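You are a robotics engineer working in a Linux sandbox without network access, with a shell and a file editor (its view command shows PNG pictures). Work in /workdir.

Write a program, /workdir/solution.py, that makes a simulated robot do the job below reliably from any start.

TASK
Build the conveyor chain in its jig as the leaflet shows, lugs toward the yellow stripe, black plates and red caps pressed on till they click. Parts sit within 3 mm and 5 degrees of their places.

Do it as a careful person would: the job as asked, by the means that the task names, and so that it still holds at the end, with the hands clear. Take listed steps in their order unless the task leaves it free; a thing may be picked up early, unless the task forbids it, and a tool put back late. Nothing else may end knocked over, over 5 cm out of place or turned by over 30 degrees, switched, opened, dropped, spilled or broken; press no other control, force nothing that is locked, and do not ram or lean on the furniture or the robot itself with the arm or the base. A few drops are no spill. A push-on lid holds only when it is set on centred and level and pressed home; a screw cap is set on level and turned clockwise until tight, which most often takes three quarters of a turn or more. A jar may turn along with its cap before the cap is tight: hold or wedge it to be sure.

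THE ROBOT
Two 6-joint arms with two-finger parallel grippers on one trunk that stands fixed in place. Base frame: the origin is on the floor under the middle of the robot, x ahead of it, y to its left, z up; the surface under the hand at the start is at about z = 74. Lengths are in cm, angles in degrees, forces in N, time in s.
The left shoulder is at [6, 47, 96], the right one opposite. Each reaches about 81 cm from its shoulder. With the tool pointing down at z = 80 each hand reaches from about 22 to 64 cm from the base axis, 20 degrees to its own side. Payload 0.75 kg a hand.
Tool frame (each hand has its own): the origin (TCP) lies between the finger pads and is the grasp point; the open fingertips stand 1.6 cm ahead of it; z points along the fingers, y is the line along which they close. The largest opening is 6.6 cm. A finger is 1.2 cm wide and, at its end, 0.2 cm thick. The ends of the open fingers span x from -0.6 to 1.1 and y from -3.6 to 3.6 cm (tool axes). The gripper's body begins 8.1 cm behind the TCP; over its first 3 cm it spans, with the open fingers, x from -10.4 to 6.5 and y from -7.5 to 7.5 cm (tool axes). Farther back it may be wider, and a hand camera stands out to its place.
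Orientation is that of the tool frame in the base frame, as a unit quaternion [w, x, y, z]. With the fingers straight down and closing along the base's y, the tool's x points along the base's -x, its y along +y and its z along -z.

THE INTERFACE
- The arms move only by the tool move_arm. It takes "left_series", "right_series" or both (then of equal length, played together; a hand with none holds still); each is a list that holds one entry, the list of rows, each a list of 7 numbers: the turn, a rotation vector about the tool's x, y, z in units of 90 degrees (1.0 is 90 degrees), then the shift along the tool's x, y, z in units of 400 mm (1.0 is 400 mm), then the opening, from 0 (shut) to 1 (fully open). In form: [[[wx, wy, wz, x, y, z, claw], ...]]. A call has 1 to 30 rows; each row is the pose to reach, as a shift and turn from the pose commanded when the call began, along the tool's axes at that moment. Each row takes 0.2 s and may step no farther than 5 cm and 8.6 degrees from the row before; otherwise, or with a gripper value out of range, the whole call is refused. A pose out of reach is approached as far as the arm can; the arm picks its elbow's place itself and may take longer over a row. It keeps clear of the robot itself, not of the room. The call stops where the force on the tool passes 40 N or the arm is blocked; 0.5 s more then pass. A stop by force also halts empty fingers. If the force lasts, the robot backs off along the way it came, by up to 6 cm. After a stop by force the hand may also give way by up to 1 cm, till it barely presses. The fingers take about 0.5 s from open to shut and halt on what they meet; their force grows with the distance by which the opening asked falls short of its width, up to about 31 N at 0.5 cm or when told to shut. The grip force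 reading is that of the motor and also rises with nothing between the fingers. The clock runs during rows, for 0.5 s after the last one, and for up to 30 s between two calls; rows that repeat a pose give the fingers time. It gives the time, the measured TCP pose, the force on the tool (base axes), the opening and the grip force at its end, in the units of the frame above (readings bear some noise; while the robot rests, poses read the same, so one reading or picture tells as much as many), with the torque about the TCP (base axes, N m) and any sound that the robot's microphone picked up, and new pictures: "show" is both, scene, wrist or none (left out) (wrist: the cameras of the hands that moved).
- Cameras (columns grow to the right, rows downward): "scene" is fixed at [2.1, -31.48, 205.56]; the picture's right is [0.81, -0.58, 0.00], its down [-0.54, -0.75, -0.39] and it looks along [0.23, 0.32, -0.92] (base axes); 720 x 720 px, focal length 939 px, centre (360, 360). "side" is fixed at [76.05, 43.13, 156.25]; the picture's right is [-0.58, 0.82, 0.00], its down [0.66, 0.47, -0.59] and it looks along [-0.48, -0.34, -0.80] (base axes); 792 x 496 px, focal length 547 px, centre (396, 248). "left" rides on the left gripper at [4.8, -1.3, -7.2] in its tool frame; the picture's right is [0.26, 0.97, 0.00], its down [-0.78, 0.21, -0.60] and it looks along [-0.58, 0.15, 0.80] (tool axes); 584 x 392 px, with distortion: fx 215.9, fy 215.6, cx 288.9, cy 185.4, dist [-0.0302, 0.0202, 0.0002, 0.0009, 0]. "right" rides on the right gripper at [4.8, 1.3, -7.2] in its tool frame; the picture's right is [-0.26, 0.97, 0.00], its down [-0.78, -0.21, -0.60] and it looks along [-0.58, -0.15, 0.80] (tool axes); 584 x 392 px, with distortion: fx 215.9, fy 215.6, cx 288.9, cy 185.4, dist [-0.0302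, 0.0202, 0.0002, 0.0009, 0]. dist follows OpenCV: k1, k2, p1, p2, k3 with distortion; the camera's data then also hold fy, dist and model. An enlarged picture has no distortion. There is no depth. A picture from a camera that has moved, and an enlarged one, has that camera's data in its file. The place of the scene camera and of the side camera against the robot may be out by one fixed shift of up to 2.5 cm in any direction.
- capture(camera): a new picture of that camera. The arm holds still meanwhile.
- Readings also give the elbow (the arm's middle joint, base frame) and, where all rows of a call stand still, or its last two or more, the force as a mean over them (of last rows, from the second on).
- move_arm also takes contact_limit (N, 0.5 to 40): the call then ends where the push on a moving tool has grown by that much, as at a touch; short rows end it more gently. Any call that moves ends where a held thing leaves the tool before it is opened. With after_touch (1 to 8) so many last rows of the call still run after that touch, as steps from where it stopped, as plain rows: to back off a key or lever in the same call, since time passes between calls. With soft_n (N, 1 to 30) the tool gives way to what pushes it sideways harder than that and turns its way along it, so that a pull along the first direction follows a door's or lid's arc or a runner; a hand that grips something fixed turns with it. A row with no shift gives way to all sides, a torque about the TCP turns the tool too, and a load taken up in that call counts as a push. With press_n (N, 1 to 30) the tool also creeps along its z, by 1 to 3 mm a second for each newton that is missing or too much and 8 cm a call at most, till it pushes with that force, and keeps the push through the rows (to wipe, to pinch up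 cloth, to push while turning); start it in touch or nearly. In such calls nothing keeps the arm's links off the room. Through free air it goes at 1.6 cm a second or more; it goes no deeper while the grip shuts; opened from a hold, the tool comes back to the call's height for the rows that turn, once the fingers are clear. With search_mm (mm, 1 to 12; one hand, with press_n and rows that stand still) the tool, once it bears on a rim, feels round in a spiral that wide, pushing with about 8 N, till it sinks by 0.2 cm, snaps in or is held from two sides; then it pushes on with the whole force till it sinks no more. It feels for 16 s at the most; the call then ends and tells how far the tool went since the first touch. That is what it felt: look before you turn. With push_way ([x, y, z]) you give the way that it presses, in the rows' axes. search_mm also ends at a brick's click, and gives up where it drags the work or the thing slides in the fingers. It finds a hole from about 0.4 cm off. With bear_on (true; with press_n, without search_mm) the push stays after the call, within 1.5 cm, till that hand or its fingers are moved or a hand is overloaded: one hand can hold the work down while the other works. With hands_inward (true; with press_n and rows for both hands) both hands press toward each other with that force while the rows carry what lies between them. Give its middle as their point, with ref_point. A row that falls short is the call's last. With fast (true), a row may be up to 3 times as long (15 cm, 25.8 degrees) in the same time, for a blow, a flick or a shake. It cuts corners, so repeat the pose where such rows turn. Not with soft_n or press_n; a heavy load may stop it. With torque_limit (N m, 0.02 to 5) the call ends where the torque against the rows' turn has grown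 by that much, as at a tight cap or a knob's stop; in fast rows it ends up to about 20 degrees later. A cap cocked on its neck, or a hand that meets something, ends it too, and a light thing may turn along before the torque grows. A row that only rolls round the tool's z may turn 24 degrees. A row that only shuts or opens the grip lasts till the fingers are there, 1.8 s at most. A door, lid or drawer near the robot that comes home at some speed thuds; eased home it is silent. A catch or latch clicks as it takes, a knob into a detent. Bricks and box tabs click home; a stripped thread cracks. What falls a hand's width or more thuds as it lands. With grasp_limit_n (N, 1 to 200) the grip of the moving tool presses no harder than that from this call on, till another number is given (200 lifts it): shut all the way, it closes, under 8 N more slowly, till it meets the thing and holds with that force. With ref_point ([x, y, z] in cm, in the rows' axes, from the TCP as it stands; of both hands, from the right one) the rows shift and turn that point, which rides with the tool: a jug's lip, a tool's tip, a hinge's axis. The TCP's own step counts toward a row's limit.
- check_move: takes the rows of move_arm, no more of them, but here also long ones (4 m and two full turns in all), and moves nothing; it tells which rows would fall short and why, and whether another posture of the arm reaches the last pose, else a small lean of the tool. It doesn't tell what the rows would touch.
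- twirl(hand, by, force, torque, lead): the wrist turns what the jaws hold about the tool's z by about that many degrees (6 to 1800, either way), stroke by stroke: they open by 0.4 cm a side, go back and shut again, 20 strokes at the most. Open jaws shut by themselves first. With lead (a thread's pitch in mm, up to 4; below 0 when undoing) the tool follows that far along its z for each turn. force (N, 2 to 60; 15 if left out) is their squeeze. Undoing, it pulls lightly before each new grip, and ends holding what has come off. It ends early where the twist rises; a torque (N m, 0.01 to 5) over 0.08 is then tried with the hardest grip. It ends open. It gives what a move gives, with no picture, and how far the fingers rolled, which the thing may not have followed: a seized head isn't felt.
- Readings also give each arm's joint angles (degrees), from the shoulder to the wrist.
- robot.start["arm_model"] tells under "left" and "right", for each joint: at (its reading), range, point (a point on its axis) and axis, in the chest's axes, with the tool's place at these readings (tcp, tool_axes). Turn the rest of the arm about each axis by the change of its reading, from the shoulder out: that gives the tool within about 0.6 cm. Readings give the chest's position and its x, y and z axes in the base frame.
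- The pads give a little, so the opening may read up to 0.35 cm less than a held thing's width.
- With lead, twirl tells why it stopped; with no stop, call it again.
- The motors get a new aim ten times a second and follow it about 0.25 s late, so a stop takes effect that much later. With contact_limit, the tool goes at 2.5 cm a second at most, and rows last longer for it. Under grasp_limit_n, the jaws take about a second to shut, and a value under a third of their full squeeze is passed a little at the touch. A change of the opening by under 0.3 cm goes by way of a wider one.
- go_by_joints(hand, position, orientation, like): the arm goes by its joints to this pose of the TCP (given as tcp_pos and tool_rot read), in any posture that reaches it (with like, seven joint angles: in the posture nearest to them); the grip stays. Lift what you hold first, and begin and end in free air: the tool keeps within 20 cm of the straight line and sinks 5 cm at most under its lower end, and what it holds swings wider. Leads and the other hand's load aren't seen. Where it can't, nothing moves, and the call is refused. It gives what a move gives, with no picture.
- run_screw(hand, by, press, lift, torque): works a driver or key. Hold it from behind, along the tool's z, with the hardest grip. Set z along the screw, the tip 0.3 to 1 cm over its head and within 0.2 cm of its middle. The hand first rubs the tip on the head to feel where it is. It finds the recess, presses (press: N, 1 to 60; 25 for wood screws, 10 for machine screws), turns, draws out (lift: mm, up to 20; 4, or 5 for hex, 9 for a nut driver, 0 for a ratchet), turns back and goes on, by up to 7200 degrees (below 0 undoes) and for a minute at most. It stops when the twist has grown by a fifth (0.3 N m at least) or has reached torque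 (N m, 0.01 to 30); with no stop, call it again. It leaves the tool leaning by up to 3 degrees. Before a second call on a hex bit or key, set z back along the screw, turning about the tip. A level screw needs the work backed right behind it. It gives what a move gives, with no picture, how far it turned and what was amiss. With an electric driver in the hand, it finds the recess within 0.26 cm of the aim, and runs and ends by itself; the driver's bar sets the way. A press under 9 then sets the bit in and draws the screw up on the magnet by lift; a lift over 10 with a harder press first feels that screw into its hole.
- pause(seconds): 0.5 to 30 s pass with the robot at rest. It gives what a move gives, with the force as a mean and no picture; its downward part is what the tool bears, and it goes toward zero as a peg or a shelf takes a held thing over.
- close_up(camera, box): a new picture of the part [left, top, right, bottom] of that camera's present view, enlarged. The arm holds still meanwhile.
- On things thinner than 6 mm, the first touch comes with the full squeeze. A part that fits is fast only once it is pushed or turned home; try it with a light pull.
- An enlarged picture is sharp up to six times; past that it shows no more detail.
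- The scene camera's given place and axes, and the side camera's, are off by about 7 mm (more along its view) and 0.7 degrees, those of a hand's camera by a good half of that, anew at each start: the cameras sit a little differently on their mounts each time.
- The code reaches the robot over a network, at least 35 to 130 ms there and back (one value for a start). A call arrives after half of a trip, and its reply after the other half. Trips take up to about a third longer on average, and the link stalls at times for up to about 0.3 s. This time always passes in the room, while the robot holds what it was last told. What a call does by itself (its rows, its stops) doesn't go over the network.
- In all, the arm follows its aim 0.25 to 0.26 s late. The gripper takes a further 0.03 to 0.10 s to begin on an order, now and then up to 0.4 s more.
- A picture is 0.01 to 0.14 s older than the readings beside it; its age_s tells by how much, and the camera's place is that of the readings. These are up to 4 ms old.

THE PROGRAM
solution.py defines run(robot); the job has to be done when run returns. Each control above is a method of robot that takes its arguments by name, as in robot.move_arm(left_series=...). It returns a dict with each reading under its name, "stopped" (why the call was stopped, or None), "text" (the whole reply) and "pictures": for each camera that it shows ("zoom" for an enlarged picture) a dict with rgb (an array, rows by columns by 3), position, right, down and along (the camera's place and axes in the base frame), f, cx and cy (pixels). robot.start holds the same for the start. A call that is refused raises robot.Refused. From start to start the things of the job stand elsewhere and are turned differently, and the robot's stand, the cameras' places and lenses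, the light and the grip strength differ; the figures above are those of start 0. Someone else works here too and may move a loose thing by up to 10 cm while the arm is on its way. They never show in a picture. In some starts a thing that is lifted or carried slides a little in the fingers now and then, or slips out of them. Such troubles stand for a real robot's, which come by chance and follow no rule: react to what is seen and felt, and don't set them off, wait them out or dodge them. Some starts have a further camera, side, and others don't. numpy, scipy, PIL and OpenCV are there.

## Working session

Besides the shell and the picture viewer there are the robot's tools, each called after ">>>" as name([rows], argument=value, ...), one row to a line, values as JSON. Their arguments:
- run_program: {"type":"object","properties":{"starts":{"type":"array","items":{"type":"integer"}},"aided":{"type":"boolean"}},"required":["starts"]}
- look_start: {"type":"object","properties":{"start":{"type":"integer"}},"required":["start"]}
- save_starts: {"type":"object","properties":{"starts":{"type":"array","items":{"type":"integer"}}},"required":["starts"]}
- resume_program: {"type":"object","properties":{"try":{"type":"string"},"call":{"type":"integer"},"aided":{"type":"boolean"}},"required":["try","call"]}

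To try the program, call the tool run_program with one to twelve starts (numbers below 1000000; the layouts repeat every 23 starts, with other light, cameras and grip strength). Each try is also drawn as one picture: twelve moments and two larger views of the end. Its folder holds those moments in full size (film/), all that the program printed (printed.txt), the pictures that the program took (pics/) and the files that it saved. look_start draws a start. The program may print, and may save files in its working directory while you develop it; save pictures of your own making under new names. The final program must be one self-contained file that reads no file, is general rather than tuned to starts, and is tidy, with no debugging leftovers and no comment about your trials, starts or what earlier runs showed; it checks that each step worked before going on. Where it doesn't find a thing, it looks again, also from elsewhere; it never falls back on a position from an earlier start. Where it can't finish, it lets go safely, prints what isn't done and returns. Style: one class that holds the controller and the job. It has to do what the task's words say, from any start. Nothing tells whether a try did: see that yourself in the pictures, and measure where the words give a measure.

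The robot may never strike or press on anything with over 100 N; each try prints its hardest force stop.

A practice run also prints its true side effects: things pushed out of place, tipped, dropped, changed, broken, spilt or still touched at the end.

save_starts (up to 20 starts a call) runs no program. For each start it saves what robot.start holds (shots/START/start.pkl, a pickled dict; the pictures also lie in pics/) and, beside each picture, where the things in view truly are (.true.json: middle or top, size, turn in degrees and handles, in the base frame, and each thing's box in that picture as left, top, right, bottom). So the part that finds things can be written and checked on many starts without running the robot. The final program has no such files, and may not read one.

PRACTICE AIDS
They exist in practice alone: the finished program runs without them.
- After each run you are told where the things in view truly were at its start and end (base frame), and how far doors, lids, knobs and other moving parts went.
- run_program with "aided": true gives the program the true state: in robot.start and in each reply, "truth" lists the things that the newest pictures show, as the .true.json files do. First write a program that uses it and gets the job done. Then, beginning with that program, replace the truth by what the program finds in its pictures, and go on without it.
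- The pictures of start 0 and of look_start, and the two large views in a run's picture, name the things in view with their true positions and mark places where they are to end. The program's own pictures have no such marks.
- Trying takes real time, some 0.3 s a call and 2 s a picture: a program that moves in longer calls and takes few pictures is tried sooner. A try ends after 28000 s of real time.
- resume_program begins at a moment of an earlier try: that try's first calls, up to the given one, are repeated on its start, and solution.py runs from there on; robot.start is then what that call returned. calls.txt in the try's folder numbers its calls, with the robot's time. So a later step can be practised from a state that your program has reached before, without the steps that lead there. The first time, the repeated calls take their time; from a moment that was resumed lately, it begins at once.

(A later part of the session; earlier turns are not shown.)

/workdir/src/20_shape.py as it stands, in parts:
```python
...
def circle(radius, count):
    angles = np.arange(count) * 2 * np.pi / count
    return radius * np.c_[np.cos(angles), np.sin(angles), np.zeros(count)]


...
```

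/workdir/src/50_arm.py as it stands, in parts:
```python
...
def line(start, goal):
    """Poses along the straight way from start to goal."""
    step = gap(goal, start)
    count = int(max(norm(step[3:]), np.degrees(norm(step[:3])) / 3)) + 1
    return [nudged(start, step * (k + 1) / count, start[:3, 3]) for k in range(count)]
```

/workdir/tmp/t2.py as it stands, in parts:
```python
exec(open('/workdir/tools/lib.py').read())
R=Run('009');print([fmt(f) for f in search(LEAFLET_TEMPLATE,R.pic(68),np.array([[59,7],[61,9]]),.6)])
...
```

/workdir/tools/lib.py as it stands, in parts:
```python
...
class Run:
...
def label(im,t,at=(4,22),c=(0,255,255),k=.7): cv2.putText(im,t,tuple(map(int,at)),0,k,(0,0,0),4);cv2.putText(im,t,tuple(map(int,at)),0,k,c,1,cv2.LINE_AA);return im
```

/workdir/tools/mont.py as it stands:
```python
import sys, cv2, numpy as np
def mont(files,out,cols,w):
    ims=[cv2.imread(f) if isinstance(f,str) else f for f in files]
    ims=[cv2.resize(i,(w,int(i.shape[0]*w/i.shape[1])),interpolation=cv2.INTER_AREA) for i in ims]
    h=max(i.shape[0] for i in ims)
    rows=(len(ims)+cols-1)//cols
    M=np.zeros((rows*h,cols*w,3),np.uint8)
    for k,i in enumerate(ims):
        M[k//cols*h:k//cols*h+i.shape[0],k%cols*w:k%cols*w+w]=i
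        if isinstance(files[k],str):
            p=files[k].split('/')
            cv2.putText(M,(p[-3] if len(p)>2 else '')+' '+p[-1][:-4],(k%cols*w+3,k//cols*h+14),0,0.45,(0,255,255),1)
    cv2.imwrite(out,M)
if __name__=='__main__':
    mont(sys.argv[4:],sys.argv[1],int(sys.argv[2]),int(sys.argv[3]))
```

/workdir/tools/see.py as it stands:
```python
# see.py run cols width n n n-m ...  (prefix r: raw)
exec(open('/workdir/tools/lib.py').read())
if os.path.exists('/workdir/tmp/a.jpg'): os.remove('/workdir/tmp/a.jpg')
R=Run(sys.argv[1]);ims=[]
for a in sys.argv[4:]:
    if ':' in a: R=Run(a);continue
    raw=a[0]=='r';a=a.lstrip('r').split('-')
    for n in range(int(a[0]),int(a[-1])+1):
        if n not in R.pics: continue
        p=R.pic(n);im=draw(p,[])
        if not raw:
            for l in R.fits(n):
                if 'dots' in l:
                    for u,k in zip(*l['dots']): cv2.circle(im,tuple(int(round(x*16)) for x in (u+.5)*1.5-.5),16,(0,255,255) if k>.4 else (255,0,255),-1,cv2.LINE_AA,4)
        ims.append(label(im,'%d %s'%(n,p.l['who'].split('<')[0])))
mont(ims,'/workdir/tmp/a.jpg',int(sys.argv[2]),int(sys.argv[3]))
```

>>> run_program(starts=[0])

```text
start 0: the program ran to its end; ended at 207 s after 275 calls; force stops 0; side effects: chain pins1 is still touched; picture: runs/010_start0/film.png
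truly, at the start (base frame, cm): pin link middle [53.6, 12.6, 76.1], turned -33.0 degrees; lug plate middle [35.9, -24.3, 76.4], turned -100.0 degrees; pin link middle [25.2, 14.3, 76.1], turned 56.0 degrees; lug plate middle [43.3, -25.7, 76.4], turned -103.0 degrees; bush link middle [31.3, 41.1, 75.2], turned -93.0 degrees; bush link middle [30.5, 30.4, 75.2], turned -94.0 degrees; bush link middle [24.2, 37.9, 75.2], turned -80.0 degrees; white chain roller middle [34.1, -13.8, 74.8], turned -100.0 degrees; white chain roller middle [49.0, 19.1, 74.8], turned -102.0 degrees; white chain roller middle [30.9, -8.3, 74.8], turned 50.0 degrees; white chain roller middle [35.5, 17.4, 74.8], turned 45.0 degrees; white chain roller middle [52.6, -28.6, 74.8], turned -93.0 degrees; white chain roller middle [26.2, -2.1, 74.8], turned 130.0 degrees; red pin cap middle [30.3, 5.8, 74.6], turned -44.0 degrees; red pin cap middle [53.8, -23.7, 74.6], turned -129.0 degrees; red pin cap middle [24.8, -36.3, 74.6], turned -121.0 degrees
truly, at the end (base frame, cm): pin link middle [53.6, 12.6, 76.1], turned -33.0 degrees; lug plate middle [35.9, -24.3, 76.4], turned -100.0 degrees; pin link middle [42.3, 9.8, 77.7], turned -90.0 degrees; lug plate middle [43.3, -25.7, 76.4], turned -103.0 degrees; bush link middle [31.3, 41.1, 75.2], turned -93.0 degrees; bush link middle [30.5, 30.4, 75.2], turned -94.0 degrees; bush link middle [24.2, 37.9, 75.2], turned -80.0 degrees; white chain roller middle [34.1, -13.8, 74.8], turned -100.0 degrees; white chain roller middle [49.0, 19.1, 74.8], turned -102.0 degrees; white chain roller middle [30.9, -8.3, 74.8], turned 50.0 degrees; white chain roller middle [35.5, 17.4, 74.8], turned 45.0 degrees; white chain roller middle [52.6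, -28.6, 74.8], turned -93.0 degrees; white chain roller middle [26.2, -2.1, 74.8], turned 130.0 degrees; red pin cap middle [30.3, 5.8, 74.6], turned -44.0 degrees; red pin cap middle [53.8, -23.7, 74.6], turned -129.0 degrees; red pin cap middle [24.8, -36.3, 74.6], turned -121.0 degrees
[2, 1, 6, 5, 1, 4, 2]
275 the pin link did not go on
calls 275 sim 207 real 297 cpu 19
```

```bash
cd /workdir && grep -E "FOUND|PLAN|ENTRY|PUSH|SEATED|REPLY" runs/010_start0/log.txt | cut -c1-200 | head -120
```

```text
[94] FOUND cap (31.21 3.76 74.00 y-0.0 t0.0)
[94] FOUND roller (27.01 -4.10 74.00 y0.0 t0.0)
[94] FOUND roller (34.75 -15.87 74.00 y0.0 t0.0)
[94] FOUND roller (31.59 -10.36 74.00 y0.0 t0.0)
[94] FOUND tray (39.89 -26.22 76.13 y-11.2 t0.0)
[94] FOUND cap (53.24 -14.30 74.00 y0.0 t0.0)
[94] FOUND cap (54.16 -25.96 74.00 y0.0 t0.0)
[94] FOUND roller (52.89 -30.92 74.00 y0.0 t0.0)
[94] FOUND lug plate (43.26 -27.70 74.96 y-104.0 t0.0)
[94] FOUND cap (25.03 -38.32 74.00 y0.0 t0.0)
[94] FOUND roller (36.42 15.42 74.00 y0.0 t0.0)
[94] FOUND bush link (31.67 28.54 74.00 y84.8 t0.0)
[94] FOUND pin link (26.12 12.43 74.00 y54.9 t0.0)
[94] FOUND tray (46.93 32.19 76.01 y10.8 t0.0)
[94] FOUND roller (49.94 17.12 74.00 y0.0 t0.0)
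[94] FOUND pin link (54.33 10.49 74.00 y-33.9 t0.0)
[94] FOUND black plate (52.81 34.28 75.44 y-78.4 t0.0)
[94] FOUND black plate (42.10 32.11 75.21 y-76.9 t4.4)
[94] FOUND black plate (47.47 33.16 75.28 y-81.6 t0.0)
[94] FOUND black plate (32.44 39.22 74.10 y-93.4 t2.3)
[94] FOUND black plate (25.32 36.19 74.37 y-80.4 t2.6)
[94] PLAN pin link [1, 2] left cost 0.6 (26.12 12.43 74.00 y54.9 t0.0) tool (26.20 12.38 77.05 y-35.1 t8.0) w 5.86 1.4 True (43.08 7.75 75.60 y-90.9 t0.0)
[135] ENTRY pin link [1, 2] 0 0 h=0.11 <-2.8 0.7 -0.1 | -0.15 -0.06 0.48> clicks 0
[149] ENTRY pin link [1, 2] 0 1 h=0.11 <-0.4 -0.6 -0.3 | -0.00 0.01 0.48> clicks 0
[163] ENTRY pin link [1, 2] 0 2 h=-0.15 <0.2 0.1 0.1 | -0.11 0.05 0.25> clicks 0
[186] ENTRY pin link [1, 2] 0 3 h=0.12 <-2.8 -0.0 -0.5 | -0.02 -0.14 0.52> clicks 0
[207] ENTRY pin link [1, 2] 0 4 h=-0.17 <0.8 -0.0 0.0 | -0.12 0.04 0.23> clicks 0
[222] ENTRY pin link [1, 2] 0 5 h=-0.13 <0.5 0.1 -0.2 | -0.13 0.03 0.26> clicks 0
[254] ENTRY pin link [1, 2] 0 6 h=-0.03 <-4.0 -0.2 -0.3 | -0.13 0.02 0.36> clicks 0
[275] ENTRY pin link [1, 2] 0 7 h=-0.17 <0.5 -0.0 -0.1 | -0.06 0.02 0.23> clicks 0
```

```bash
cd /workdir && awk -F'[][]' '$2>=95 && $2<=165' runs/010_start0/log.txt | cut -c1-175 | sed 's/<[a-z_<]* / /' | head -110; python3 tools/see.py 010 3 600 97-121 135 163
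```

```text
[95] l swing 10 (26.26 12.54 83.24 y-34.9 t7.8) lag [ 0.   0.5  0.4 -0.5 -0.5  0.5] F [0.1, -0.9, 3.3] w 6.58
[96]   fit pin link sight s=0.74 n=216 (26.13 12.33 74.11 y54.8 t0.4) <0.1 0.4 -0.1 | 0.01 -0.10 0.11>
[97] l move 2 (26.32 12.43 80.45 y-35.0 t7.8) lag [-0.   0.4  0.4 -0.7 -0.6  0.7] F [1.0, -1.1, 3.2] w 6.58
[98] l move 1 (26.42 12.30 80.36 y-35.0 t7.3) lag [-0.   0.4  0.1 -0.7  0.1  0.7] F [1.5, -1.6, 1.4] w 6.58
[99] l move 1 (26.28 12.32 80.29 y-35.5 t7.5) lag [-0.   0.5 -0.1 -0.6  0.3  0.3] F [-1.8, 2.2, 1.5] w 6.58
[100]   fit pin link sight s=0.80 n=217 (26.13 12.32 74.12 y54.8 t0.5) <0.1 0.5 0.0 | -0.01 -0.01 0.01>
[101] l move 2 (26.18 12.49 77.28 y-35.4 t8.5) lag [-0.   0.4  0.3 -0.8 -0.8  0.3] F [-0.8, 2.4, 1.5] w 6.58
[102] l move 1 (26.22 12.44 77.21 y-35.3 t8.3) lag [-0.1 -0.   0.3 -0.7 -0.4  0.3] F [-1.2, 0.8, 0.6] w 6.58
[103] l move 1 (26.27 12.26 77.19 y-35.4 t7.9) lag [-0.2 -0.4  0.3 -0.5 -0.1 -0. ] F [1.9, -1.7, 0.1] w 6.58
[104] l set_opening 1 (26.27 12.26 77.19 y-35.3 t8.0) lag [-0.1 -0.4  0.3 -0.6 -0.2  0.2] F [0.9, -1.4, 0.1] w 5.74
[105] l move 2 (26.30 12.30 79.69 y-35.4 t7.6) lag [-0.  -1.2 -0.2 -0.5  0.3  0.2] F [0.6, -1.5, -4.2] w 5.74
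[106]   fit pin link watch_held s=0.82 n=194 (26.19 12.34 76.61 y-125.2 t0.1) <0.1 0.3 0.0 | 0.05 -0.03 0.01>
[107] l swing 23 (42.91 7.77 81.05 y179.2 t7.3) lag [-0.1  0.4  0.3 -0.  -0.2  0.1] F [0.9, -1.4, 2.2] w 5.74
[108]   fit jig locate s=0.70 n=567 (42.96 2.65 75.99 y-90.8 t0.3) <0.1 0.3 0.1 | -0.04 -0.01 -0.01>
[109]   fit pin link watch_held s=0.87 n=195 (42.91 7.88 77.97 y89.2 t0.4) <0.2 -0.2 -0.0 | 0.01 0.01 0.01>
[109]   fit jig locate s=0.64 n=264 (42.99 2.68 75.99 y-90.9 t0.1) <-0.0 0.1 0.0 | -0.01 0.01 -0.01>
[109]   fit other watch_seat s=0.00 n=0 (43.00 2.67 76.00 y-90.9 t0.0) <0.0 0.0 0.0 | 0.00 0.00 0.00>
[109]   fit other watch_seat s=0.00 n=0 (43.00 2.67 76.00 y-90.9 t0.0) <0.0 0.0 0.0 | 0.00 0.00 0.00>
[110] l move 1 (42.93 7.82 79.25 y179.1 t7.1) lag [ 0.   0.3  0.1 -0.4 -0.4  0.2] F [-0.8, 0.8, 1.1] w 5.74
[111] l move 1 (42.93 7.79 79.24 y179.0 t7.1) lag [-0.1 -0.9  0.2 -0.1 -0.3 -0.2] F [2.8, -3.0, -1.9] w 5.74
[112] l move 1 (42.93 7.79 79.23 y179.0 t7.1) lag [-0.1 -0.9  0.2  0.  -0.3 -0.3] F [2.6, -2.8, -2.7] w 5.74
[113] l move 1 (42.94 7.79 79.24 y179.0 t7.1) lag [-0.2 -1.   0.2  0.1 -0.4 -0.4] F [0.0, 0.7, -1.3] w 5.74
[114] l move 1 (42.95 7.78 79.27 y179.1 t7.2) lag [-0.2 -0.9  0.2  0.1 -0.4 -0.3] F [-0.7, 1.2, -2.6] w 5.74
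[115] l move 1 (42.95 7.77 79.27 y179.1 t7.2) lag [-0.1 -0.8  0.2  0.1 -0.4 -0.2] F [0.1, 0.7, -1.5] w 5.74
[116] l move 1 (43.02 7.84 79.31 y179.0 t7.4) lag [-0.1 -0.7  0.1 -0.2 -0.4 -0.2] F [0.3, 0.8, -1.4] w 5.74
[117] l move 1 (43.04 7.81 79.32 y179.2 t7.6) lag [-0.1 -0.3 -0.  -0.6 -0.3  0.2] F [-2.2, 3.0, -1.0] w 5.74
[118]   fit pin link watch_held s=0.86 n=195 (43.05 7.88 76.26 y89.2 t0.3) <-0.0 -0.0 0.0 | 0.00 -0.00 -0.00>
[118]   fit jig locate s=0.75 n=190 (42.96 2.56 75.92 y-90.9 t0.3) <-0.1 0.3 -0.1 | -0.04 -0.11 -0.08>
[118]   fit other watch_seat s=0.00 n=0 (43.00 2.67 76.00 y-90.9 t0.0) <0.0 0.0 0.0 | 0.00 0.00 0.00>
[118]   fit other watch_seat s=0.00 n=0 (43.00 2.67 76.00 y-90.9 t0.0) <0.0 0.0 0.0 | 0.00 0.00 0.00>
[119] l move 1 (43.02 7.87 79.21 y179.3 t7.6) lag [-0.   0.4 -0.5 -0.8  0.1  0.6] F [-3.3, 4.1, 2.4] w 5.74
[120] l move 1 (42.89 7.80 79.23 y179.0 t7.3) lag [-0.   0.  -0.4 -0.5 -0.1  0.4] F [-3.7, 3.9, -1.1] w 5.74
[121] l move 1 (42.95 7.72 79.32 y179.1 t7.3) lag [ 0.  -0.2 -0.3 -0.4 -0.2  0.4] F [-3.2, 4.4, 0.1] w 5.74
[122]   fit pin link watch_held s=0.85 n=194 (42.91 7.81 76.24 y89.1 t0.1) <0.0 0.0 0.0 | 0.00 0.01 0.01>
[122]   fit jig locate s=0.72 n=194 (42.98 2.69 75.98 y-90.9 t0.1) <-0.1 0.1 -0.0 | -0.02 0.02 -0.02>
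[122]   fit other watch_seat s=0.00 n=0 (43.00 2.67 76.00 y-90.9 t0.0) <0.0 0.0 0.0 | 0.00 0.00 0.00>
[122]   fit other watch_seat s=0.00 n=0 (43.00 2.67 76.00 y-90.9 t0.0) <0.0 0.0 0.0 | 0.00 0.00 0.00>
[123] l move 1 (43.08 7.49 79.43 y179.1 t7.5) lag [ 0.1  0.3  0.1 -0.3 -0.1  0.3] F [-1.2, 2.2, 0.1] w 5.74
[124] l move 1 (43.11 7.62 79.40 y178.9 t7.4) lag [-0.1 -1.   0.6 -0.  -0.3 -0.1] F [3.1, -3.2, -2.7] w 5.74
[125] l move 1 (43.10 7.62 79.40 y179.0 t7.4) lag [-0.2 -1.2  0.7  0.  -0.4 -0.1] F [3.4, -3.7, -2.6] w 5.74
[126] l move 1 (43.10 7.63 79.40 y179.0 t7.3) lag [-0.2 -1.2  0.8  0.1 -0.4 -0.2] F [3.8, -3.3, -2.6] w 5.74
[127] l move 1 (42.95 7.81 79.22 y179.0 t7.2) lag [-0.2 -1.1  0.4  0.1 -0.3 -0.1] F [4.4, -5.0, -1.2] w 5.74
[128] l move 1 (42.95 7.81 79.21 y179.0 t7.2) lag [-0.2 -0.7  0.1  0.1 -0.3 -0.1] F [4.0, -3.0, -2.3] w 5.74
[129] l move 1 (42.95 7.80 79.22 y179.0 t7.2) lag [-0.2 -0.8  0.1  0.2 -0.3 -0.1] F [-1.2, 1.6, -2.5] w 5.74
[130] l move 1 (42.95 7.79 79.24 y179.0 t7.2) lag [-0.2 -0.8  0.1  0.2 -0.3 -0.1] F [-0.4, 0.9, -1.9] w 5.74
[131]   fit pin link watch_held s=0.89 n=195 (42.95 7.88 76.18 y89.0 t0.1) <-0.1 0.0 -0.0 | -0.00 -0.01 -0.01>
[131]   fit jig locate s=0.72 n=195 (43.02 2.67 76.00 y-90.9 t0.1) <-0.0 0.1 -0.0 | 0.02 -0.00 -0.00>
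[131]   fit other watch_seat s=0.00 n=0 (43.00 2.67 76.00 y-90.9 t0.0) <0.0 0.0 0.0 | 0.00 0.00 0.00>
[131]   fit other watch_seat s=0.00 n=0 (43.00 2.67 76.00 y-90.9 t0.0) <0.0 0.0 0.0 | 0.00 0.00 0.00>
[132] l move 1 (42.99 7.78 79.26 y179.0 t7.4) lag [-0.2  0.2 -0.1  0.  -0.1 -0.1] F [-2.9, 3.3, 0.0] w 5.74
[133]   fit pin link watch_held s=0.88 n=195 (42.98 7.91 76.18 y89.1 t0.2) <-0.0 -0.0 0.0 | 0.00 -0.00 -0.00>
[133]   fit jig locate s=0.75 n=191 (42.98 2.66 75.98 y-90.9 t0.1) <-0.1 0.1 0.0 | -0.02 -0.01 -0.02>
[133]   fit other watch_seat s=0.00 n=0 (43.00 2.67 76.00 y-90.9 t0.0) <0.0 0.0 0.0 | 0.00 0.00 0.00>
[133]   fit other watch_seat s=0.00 n=0 (43.00 2.67 76.00 y-90.9 t0.0) <0.0 0.0 0.0 | 0.00 0.00 0.00>
[134] l move 1 (43.14 7.75 79.12 y179.1 t7.7) lag [-0.1  0.8  0.4 -0.6 -0.7  0.4] F [-3.0, 3.7, 9.2] w 5.77
[135]   fit pin link watch_held s=0.88 n=196 (43.01 7.88 76.06 y89.0 t3.1) <0.6 3.5 -0.1 | -0.13 0.01 0.03>
[135]   fit jig locate s=0.75 n=183 (42.99 2.64 75.98 y-90.9 t0.2) <-0.0 0.2 -0.0 | -0.01 -0.02 -0.02>
[135]   fit other watch_seat s=0.00 n=0 (43.00 2.67 76.00 y-90.9 t0.0) <0.0 0.0 0.0 | 0.00 0.00 0.00>
[135]   fit other watch_seat s=0.00 n=0 (43.00 2.67 76.00 y-90.9 t0.0) <0.0 0.0 0.0 | 0.00 0.00 0.00>
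[135] ENTRY pin link [1, 2] 0 0 h=0.11 <-2.8 0.7 -0.1 | -0.15 -0.06 0.48> clicks 0
[136] l move 2 (42.97 7.67 79.33 y178.8 t10.8) lag [-0.3 -1.5  0.5  0.2 -0.3 -0.5] F [4.7, -6.3, -3.1] w 5.74
[137] l move 1 (42.96 7.76 79.30 y179.3 t11.2) lag [-0.1 -0.9  0.3 -0.3 -0.2  0.2] F [2.8, -4.3, -2.3] w 5.74
[138]   fit pin link watch_held s=0.89 n=194 (43.03 7.86 76.23 y89.2 t0.3) <-0.0 0.2 -0.0 | -0.01 0.00 0.01>
[138]   fit jig locate s=0.77 n=160 (43.01 2.63 76.01 y-90.9 t0.2) <-0.1 0.2 -0.0 | 0.01 -0.04 0.01>
[138]   fit other watch_seat s=0.00 n=0 (43.00 2.67 76.00 y-90.9 t0.0) <0.0 0.0 0.0 | 0.00 0.00 0.00>
[138]   fit other watch_seat s=0.00 n=0 (43.00 2.67 76.00 y-90.9 t0.0) <0.0 0.0 0.0 | 0.00 0.00 0.00>
[139] l move 1 (42.88 7.77 79.24 y179.3 t11.2) lag [ 0.1  0.3 -0.2 -0.5 -0.   0.5] F [-1.7, 0.4, 0.7] w 5.74
[140] l move 1 (42.89 7.77 79.31 y179.3 t10.9) lag [ 0.1 -0.2  0.  -0.3 -0.4  0.4] F [-1.6, 3.7, -0.8] w 5.74
[141]   fit pin link watch_held s=0.89 n=194 (42.93 7.84 76.26 y89.2 t0.2) <-0.0 -0.0 0.0 | 0.00 -0.00 -0.00>
[141]   fit jig locate s=0.75 n=163 (42.99 2.66 75.99 y-90.9 t0.2) <-0.1 0.2 -0.0 | -0.01 -0.01 -0.01>
[141]   fit other watch_seat s=0.00 n=0 (43.00 2.67 76.00 y-90.9 t0.0) <0.0 0.0 0.0 | 0.00 0.00 0.00>
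[141]   fit other watch_seat s=0.00 n=0 (43.00 2.67 76.00 y-90.9 t0.0) <0.0 0.0 0.0 | 0.00 0.00 0.00>
[142] l move 1 (42.87 7.72 79.19 y179.2 t11.0) lag [ 0.2  0.2 -0.  -0.4 -0.2  0.4] F [-4.1, 3.8, 1.0] w 5.74
[143] l move 1 (42.89 7.83 79.22 y179.1 t10.7) lag [ 0.  -1.3  0.2 -0.1 -0.5  0.2] F [0.8, -0.9, -3.9] w 5.74
[144] l move 1 (42.93 7.74 79.24 y179.2 t11.0) lag [-0.1 -1.1  0.3 -0.1 -0.5  0.1] F [2.3, -2.8, -2.2] w 5.74
[145]   fit pin link watch_held s=0.87 n=194 (43.00 7.83 76.20 y89.1 t0.2) <0.1 0.0 0.0 | -0.00 0.00 -0.00>
[145]   fit jig locate s=0.77 n=165 (42.99 2.66 75.98 y-90.9 t0.2) <-0.1 0.2 0.0 | -0.01 -0.00 -0.02>
[145]   fit other watch_seat s=0.00 n=0 (43.00 2.67 76.00 y-90.9 t0.0) <0.0 0.0 0.0 | 0.00 0.00 0.00>
[145]   fit other watch_seat s=0.00 n=0 (43.00 2.67 76.00 y-90.9 t0.0) <0.0 0.0 0.0 | 0.00 0.00 0.00>
[146] l move 1 (42.94 7.70 79.25 y179.0 t11.0) lag [ 0.1  0.1  0.1 -0.2 -0.3  0.1] F [-3.1, 4.3, 0.4] w 5.74
[147]   fit pin link watch_held s=0.87 n=194 (43.02 7.79 76.22 y89.0 t0.2) <-0.1 0.0 0.0 | -0.00 -0.00 0.00>
[147]   fit jig locate s=0.79 n=162 (43.00 2.65 76.01 y-90.9 t0.2) <-0.0 0.2 -0.0 | -0.00 -0.02 0.01>
[147]   fit other watch_seat s=0.00 n=0 (43.00 2.67 76.00 y-90.9 t0.0) <0.0 0.0 0.0 | 0.00 0.00 0.00>
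[147]   fit other watch_seat s=0.00 n=0 (43.00 2.67 76.00 y-90.9 t0.0) <0.0 0.0 0.0 | 0.00 0.00 0.00>
[148] l move 1 (43.06 7.68 79.10 y179.2 t11.3) lag [-0.   0.9  0.1 -0.3 -0.2 -0. ] F [-2.5, 3.6, 8.6] w 5.74
[149]   fit pin link watch_held s=0.89 n=195 (43.08 7.73 76.04 y88.9 t0.9) <-0.2 0.9 -0.1 | -0.03 -0.01 0.01>
[149]   fit jig locate s=0.81 n=134 (43.00 2.64 75.96 y-90.8 t0.1) <0.0 0.1 0.0 | -0.00 -0.02 -0.04>
[149]   fit other watch_seat s=0.00 n=0 (43.00 2.67 76.00 y-90.9 t0.0) <0.0 0.0 0.0 | 0.00 0.00 0.00>
[149]   fit other watch_seat s=0.00 n=0 (43.00 2.67 76.00 y-90.9 t0.0) <0.0 0.0 0.0 | 0.00 0.00 0.00>
[149] ENTRY pin link [1, 2] 0 1 h=0.11 <-0.4 -0.6 -0.3 | -0.00 0.01 0.48> clicks 0
[150] l move 1 (43.04 7.79 78.97 y179.0 t11.8) lag [-0.3 -1.1  0.2 -0.1 -0.1 -0.3] F [1.1, -0.2, -4.8] w 5.74
[151] l move 1 (43.00 7.68 79.30 y179.1 t11.9) lag [-0.2 -1.8  0.6 -0.1 -0.3 -0.2] F [2.7, -4.2, -3.6] w 5.74
[152] l move 1 (42.92 7.75 79.21 y179.1 t11.9) lag [-0.1 -1.3  0.4 -0.1 -0.1 -0.2] F [4.9, -6.0, -4.2] w 5.74
[153]   fit pin link watch_held s=0.89 n=195 (43.00 7.84 76.17 y88.9 t0.2) <0.0 -0.1 -0.0 | 0.00 -0.00 0.01>
[153]   fit jig locate s=0.78 n=165 (43.02 2.67 76.00 y-90.9 t0.2) <-0.0 0.2 -0.0 | 0.02 0.00 -0.00>
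[153]   fit other watch_seat s=0.00 n=0 (43.00 2.67 76.00 y-90.9 t0.0) <0.0 0.0 0.0 | 0.00 0.00 0.00>
[153]   fit other watch_seat s=0.00 n=0 (43.00 2.67 76.00 y-90.9 t0.0) <0.0 0.0 0.0 | 0.00 0.00 0.00>
[154] l move 1 (42.87 7.76 79.22 y179.1 t11.9) lag [ 0.1  0.1 -0.3 -0.4  0.2  0.1] F [-1.7, 1.7, 0.9] w 5.74
[155] l move 1 (42.88 7.76 79.22 y179.1 t11.9) lag [ 0.   0.1 -0.4 -0.4  0.4  0. ] F [-2.6, 2.9, 0.2] w 5.74
[156]   fit pin link watch_held s=0.88 n=195 (42.93 7.86 76.17 y89.0 t0.2) <0.0 -0.0 0.0 | 0.00 -0.00 -0.00>
[156]   fit jig locate s=0.78 n=165 (42.96 2.66 75.99 y-90.9 t0.2) <-0.0 0.2 -0.0 | -0.04 -0.01 -0.01>
[156]   fit other watch_seat s=0.00 n=0 (43.00 2.67 76.00 y-90.9 t0.0) <0.0 0.0 0.0 | 0.00 0.00 0.00>
[156]   fit other watch_seat s=0.00 n=0 (43.00 2.67 76.00 y-90.9 t0.0) <0.0 0.0 0.0 | 0.00 0.00 0.00>
[157] l move 1 (42.91 7.76 79.22 y179.2 t12.0) lag [ 0.2  0.2 -0.4 -0.8  0.4  0.5] F [-1.5, 2.1, 0.5] w 5.74
[158]   fit pin link watch_held s=0.88 n=195 (42.97 7.86 76.18 y89.0 t0.3) <-0.0 0.0 -0.0 | 0.00 0.00 0.00>
[158]   fit jig locate s=0.79 n=164 (43.01 2.67 75.99 y-90.9 t0.1) <-0.0 0.1 -0.0 | 0.01 0.01 -0.01>
[158]   fit other watch_seat s=0.00 n=0 (43.00 2.67 76.00 y-90.9 t0.0) <0.0 0.0 0.0 | 0.00 0.00 0.00>
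[158]   fit other watch_seat s=0.00 n=0 (43.00 2.67 76.00 y-90.9 t0.0) <0.0 0.0 0.0 | 0.00 0.00 0.00>
[159] l move 1 (42.89 7.81 79.32 y179.6 t11.5) lag [ 0.1  0.2 -0.2 -0.4 -0.1  0.5] F [-3.5, 3.7, 0.2] w 5.74
[160] l move 1 (42.94 7.79 79.33 y179.2 t11.6) lag [-0.1 -0.5  0.1 -0.3 -0.2  0.2] F [-0.9, -0.3, -1.4] w 5.74
```

View /workdir/tmp/a.jpg

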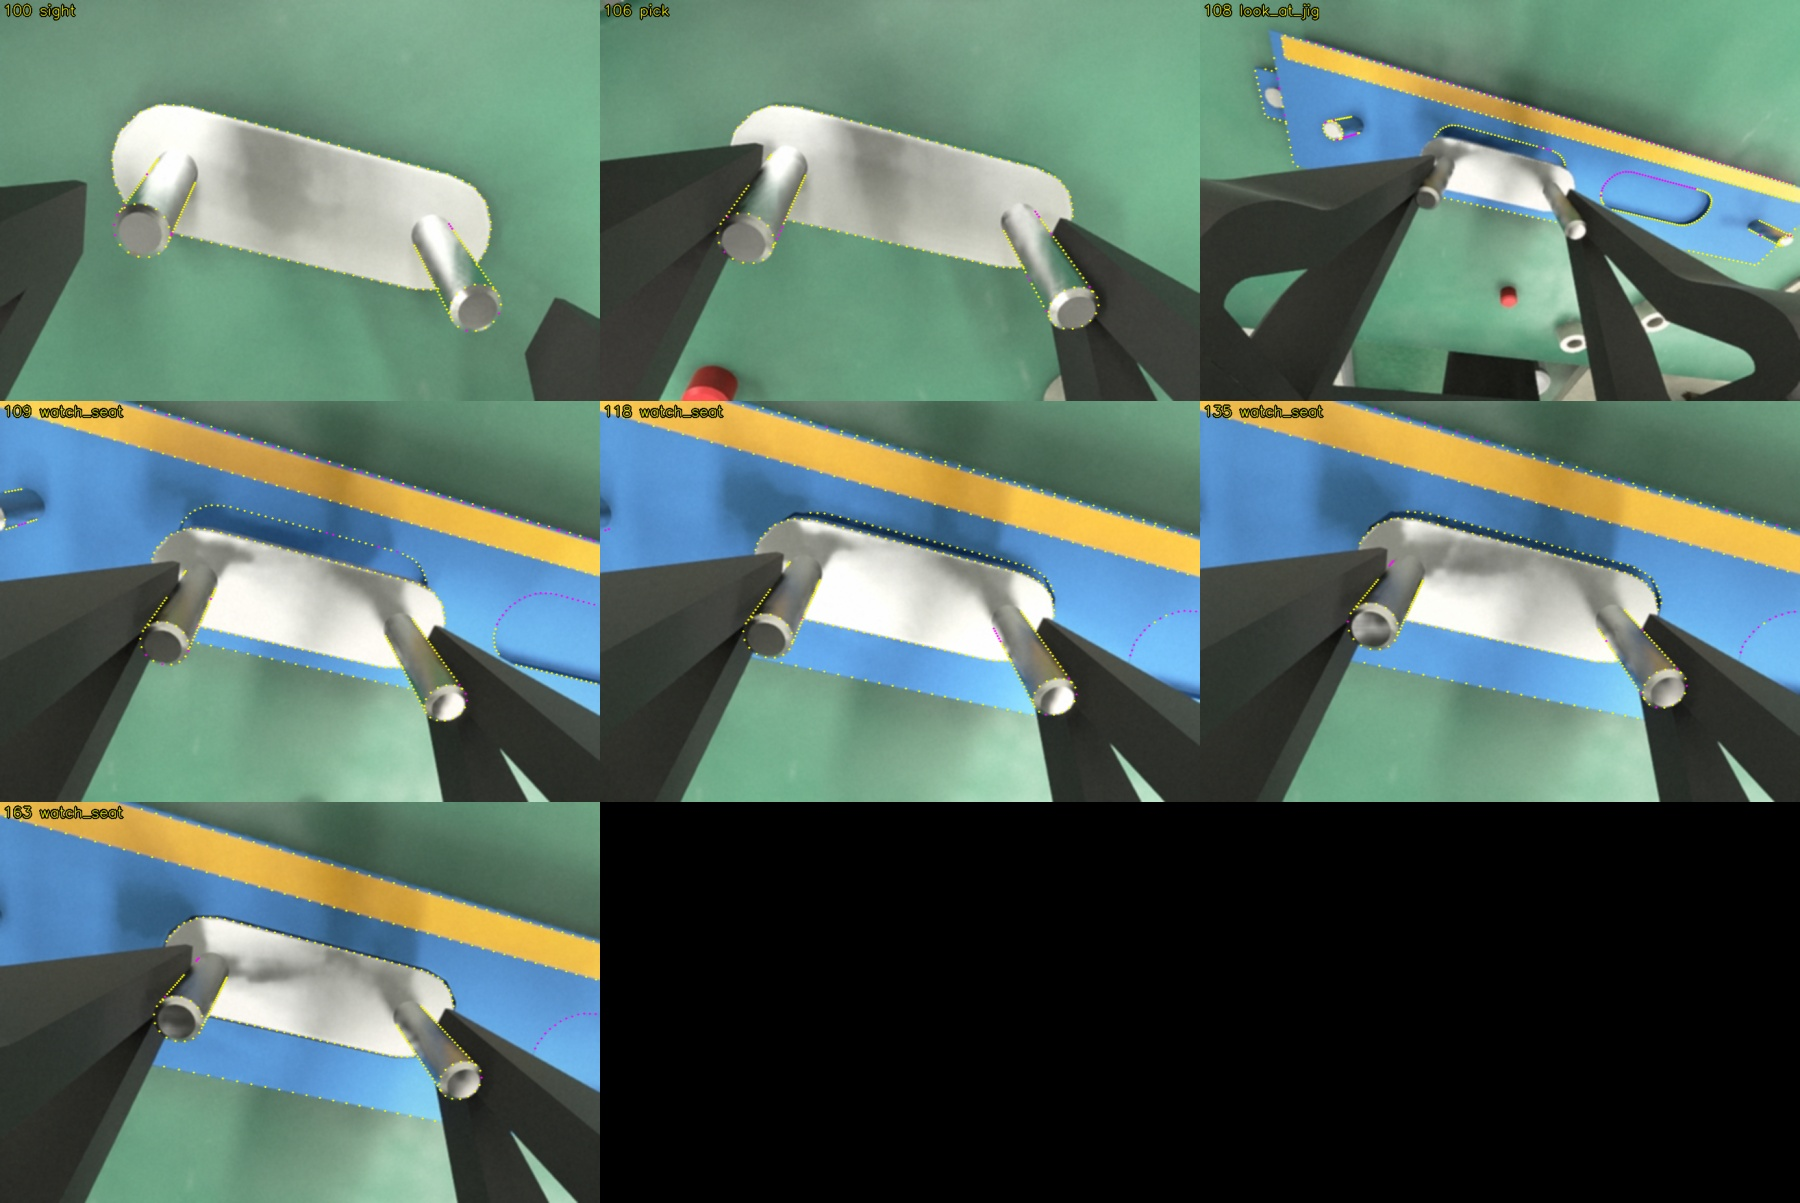

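```bash
cd /workdir && grep -E "^\[(162|206|221|274)\] l" runs/010_start0/log.txt | cut -c1-150; cat > tmp/c1.py <<'E'
exec(open('/workdir/tools/lib.py').read())
M=[l for r in sys.argv[1:] for l in Run(r).log if l['what']=='move' and 'settle' in l['who'] and l['side']=='left']
e=np.array([l['c']-l['q0'] for l in M]);d=np.array([l['q']-l['q0'] for l in M]);ims=[]
for j in range(6):
    im=np.full((400,500,3),255,np.uint8);k=[400,120,150,200,200,200][j];x0=250+(60 if j==1 else 0)
    cv2.line(im,(x0,0),(x0,400),(0,0,0));cv2.line(im,(0,200),(500,200),(0,0,0))
    for t in np.arange(-2,2.1,.5): cv2.putText(im,'%.1f'%t,(int(x0+t*k),215),0,.4,(0,0,0));cv2.putText(im,'%.1f'%t,(x0,int(200-t*k*1.5)),0,.4,(0,0,0))
    for a,b in zip(e[:,j],d[:,j]): cv2.circle(im,(int(x0+a*k),int(200-b*k*1.5)),2,(200,0,0),-1)
    ims.append(label(im,str(j)))
mont(ims,'tmp/a.jpg',3,500)
E
python3 tmp/c1.py 010
```

```text
[162] l move<insert<work 1 (43.04 7.76 78.85 y179.4 t11.6) lag [-0.   0.5  0.3 -0.7 -0.5  0.2] F [-0.7, 1.8, 2.9] w 5.74
[206] l move<insert<work 1 (42.98 7.78 78.82 y179.6 t15.6) lag [-0.3  0.8  0.2 -0.4 -0.4 -0.3] F [-2.2, 3.4, 7.9] w 5.74
[221] l move<insert<work 1 (42.97 7.79 78.81 y179.3 t14.6) lag [-0.1  0.7  0.2 -0.5 -0.4 -0.4] F [-3.6, 3.7, 7.1] w 5.74
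[274] l move<insert<work 1 (42.89 7.73 78.77 y180.0 t18.7) lag [ 0.   0.9  0.2 -0.6 -0.1 -0. ] F [-3.2, 2.8, 7.7] w 5.77
```

View /workdir/tmp/a.jpg

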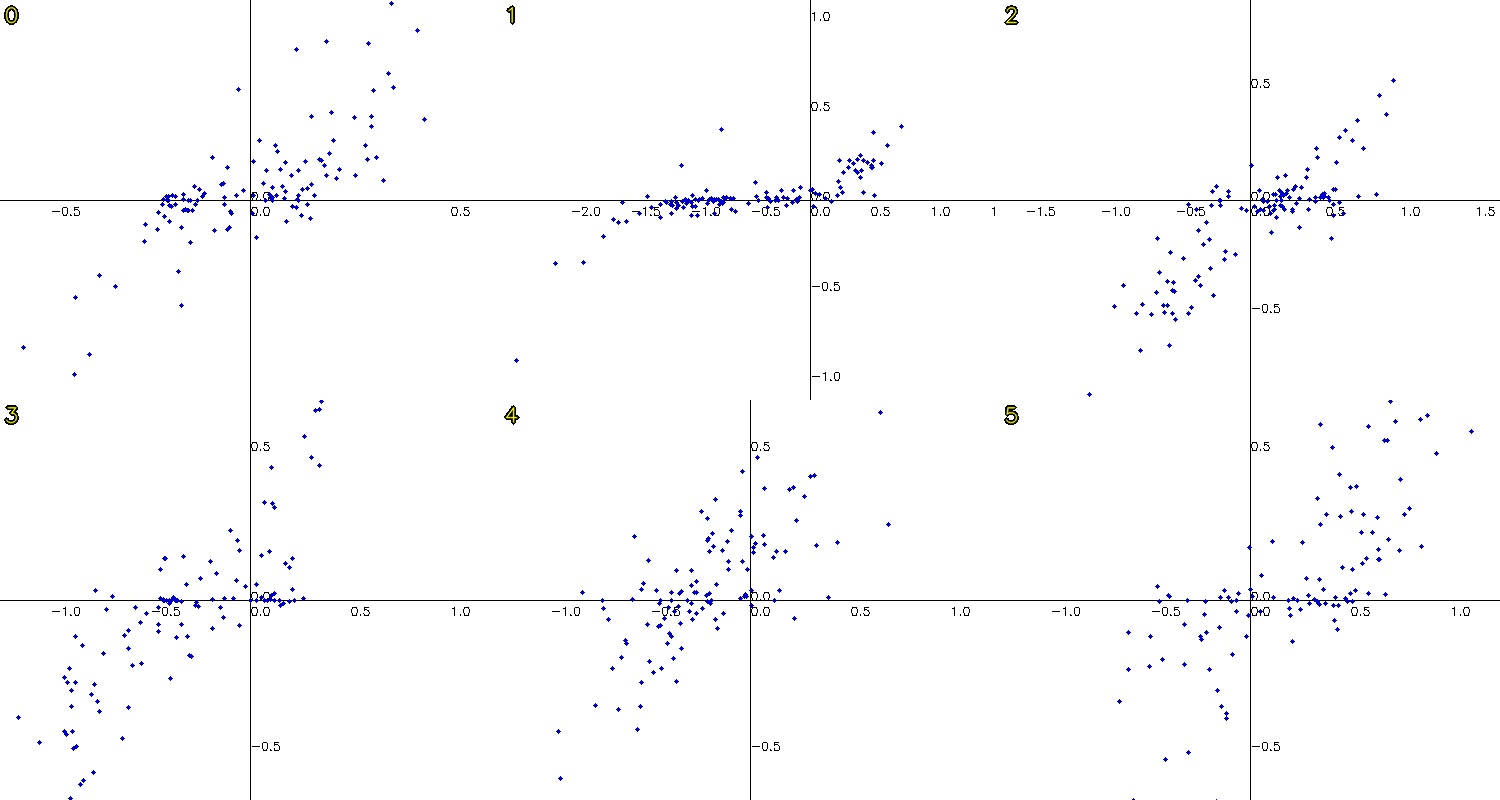

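```bash
cd /workdir && ls && wc -l src/*.py tools/*.py
```

```text
mk
pics
runs
shots
solution.py
src
start0
tmp
tools
   20 src/00_head.py
   66 src/10_geom.py
  112 src/20_shape.py
  125 src/30_parts.py
  160 src/40_fit.py
   46 src/45_search.py
  104 src/50_arm.py
   72 src/55_kinds.py
  216 src/60_class.py
   61 src/65_scan.py
   58 src/70_plan.py
  132 src/75_handle.py
   41 src/80_job.py
   54 tools/dev.py
   41 tools/exlib.py
   42 tools/geo.py
   31 tools/kin.py
   29 tools/lib.py
   15 tools/mont.py
   16 tools/see.py
 1441 total
```

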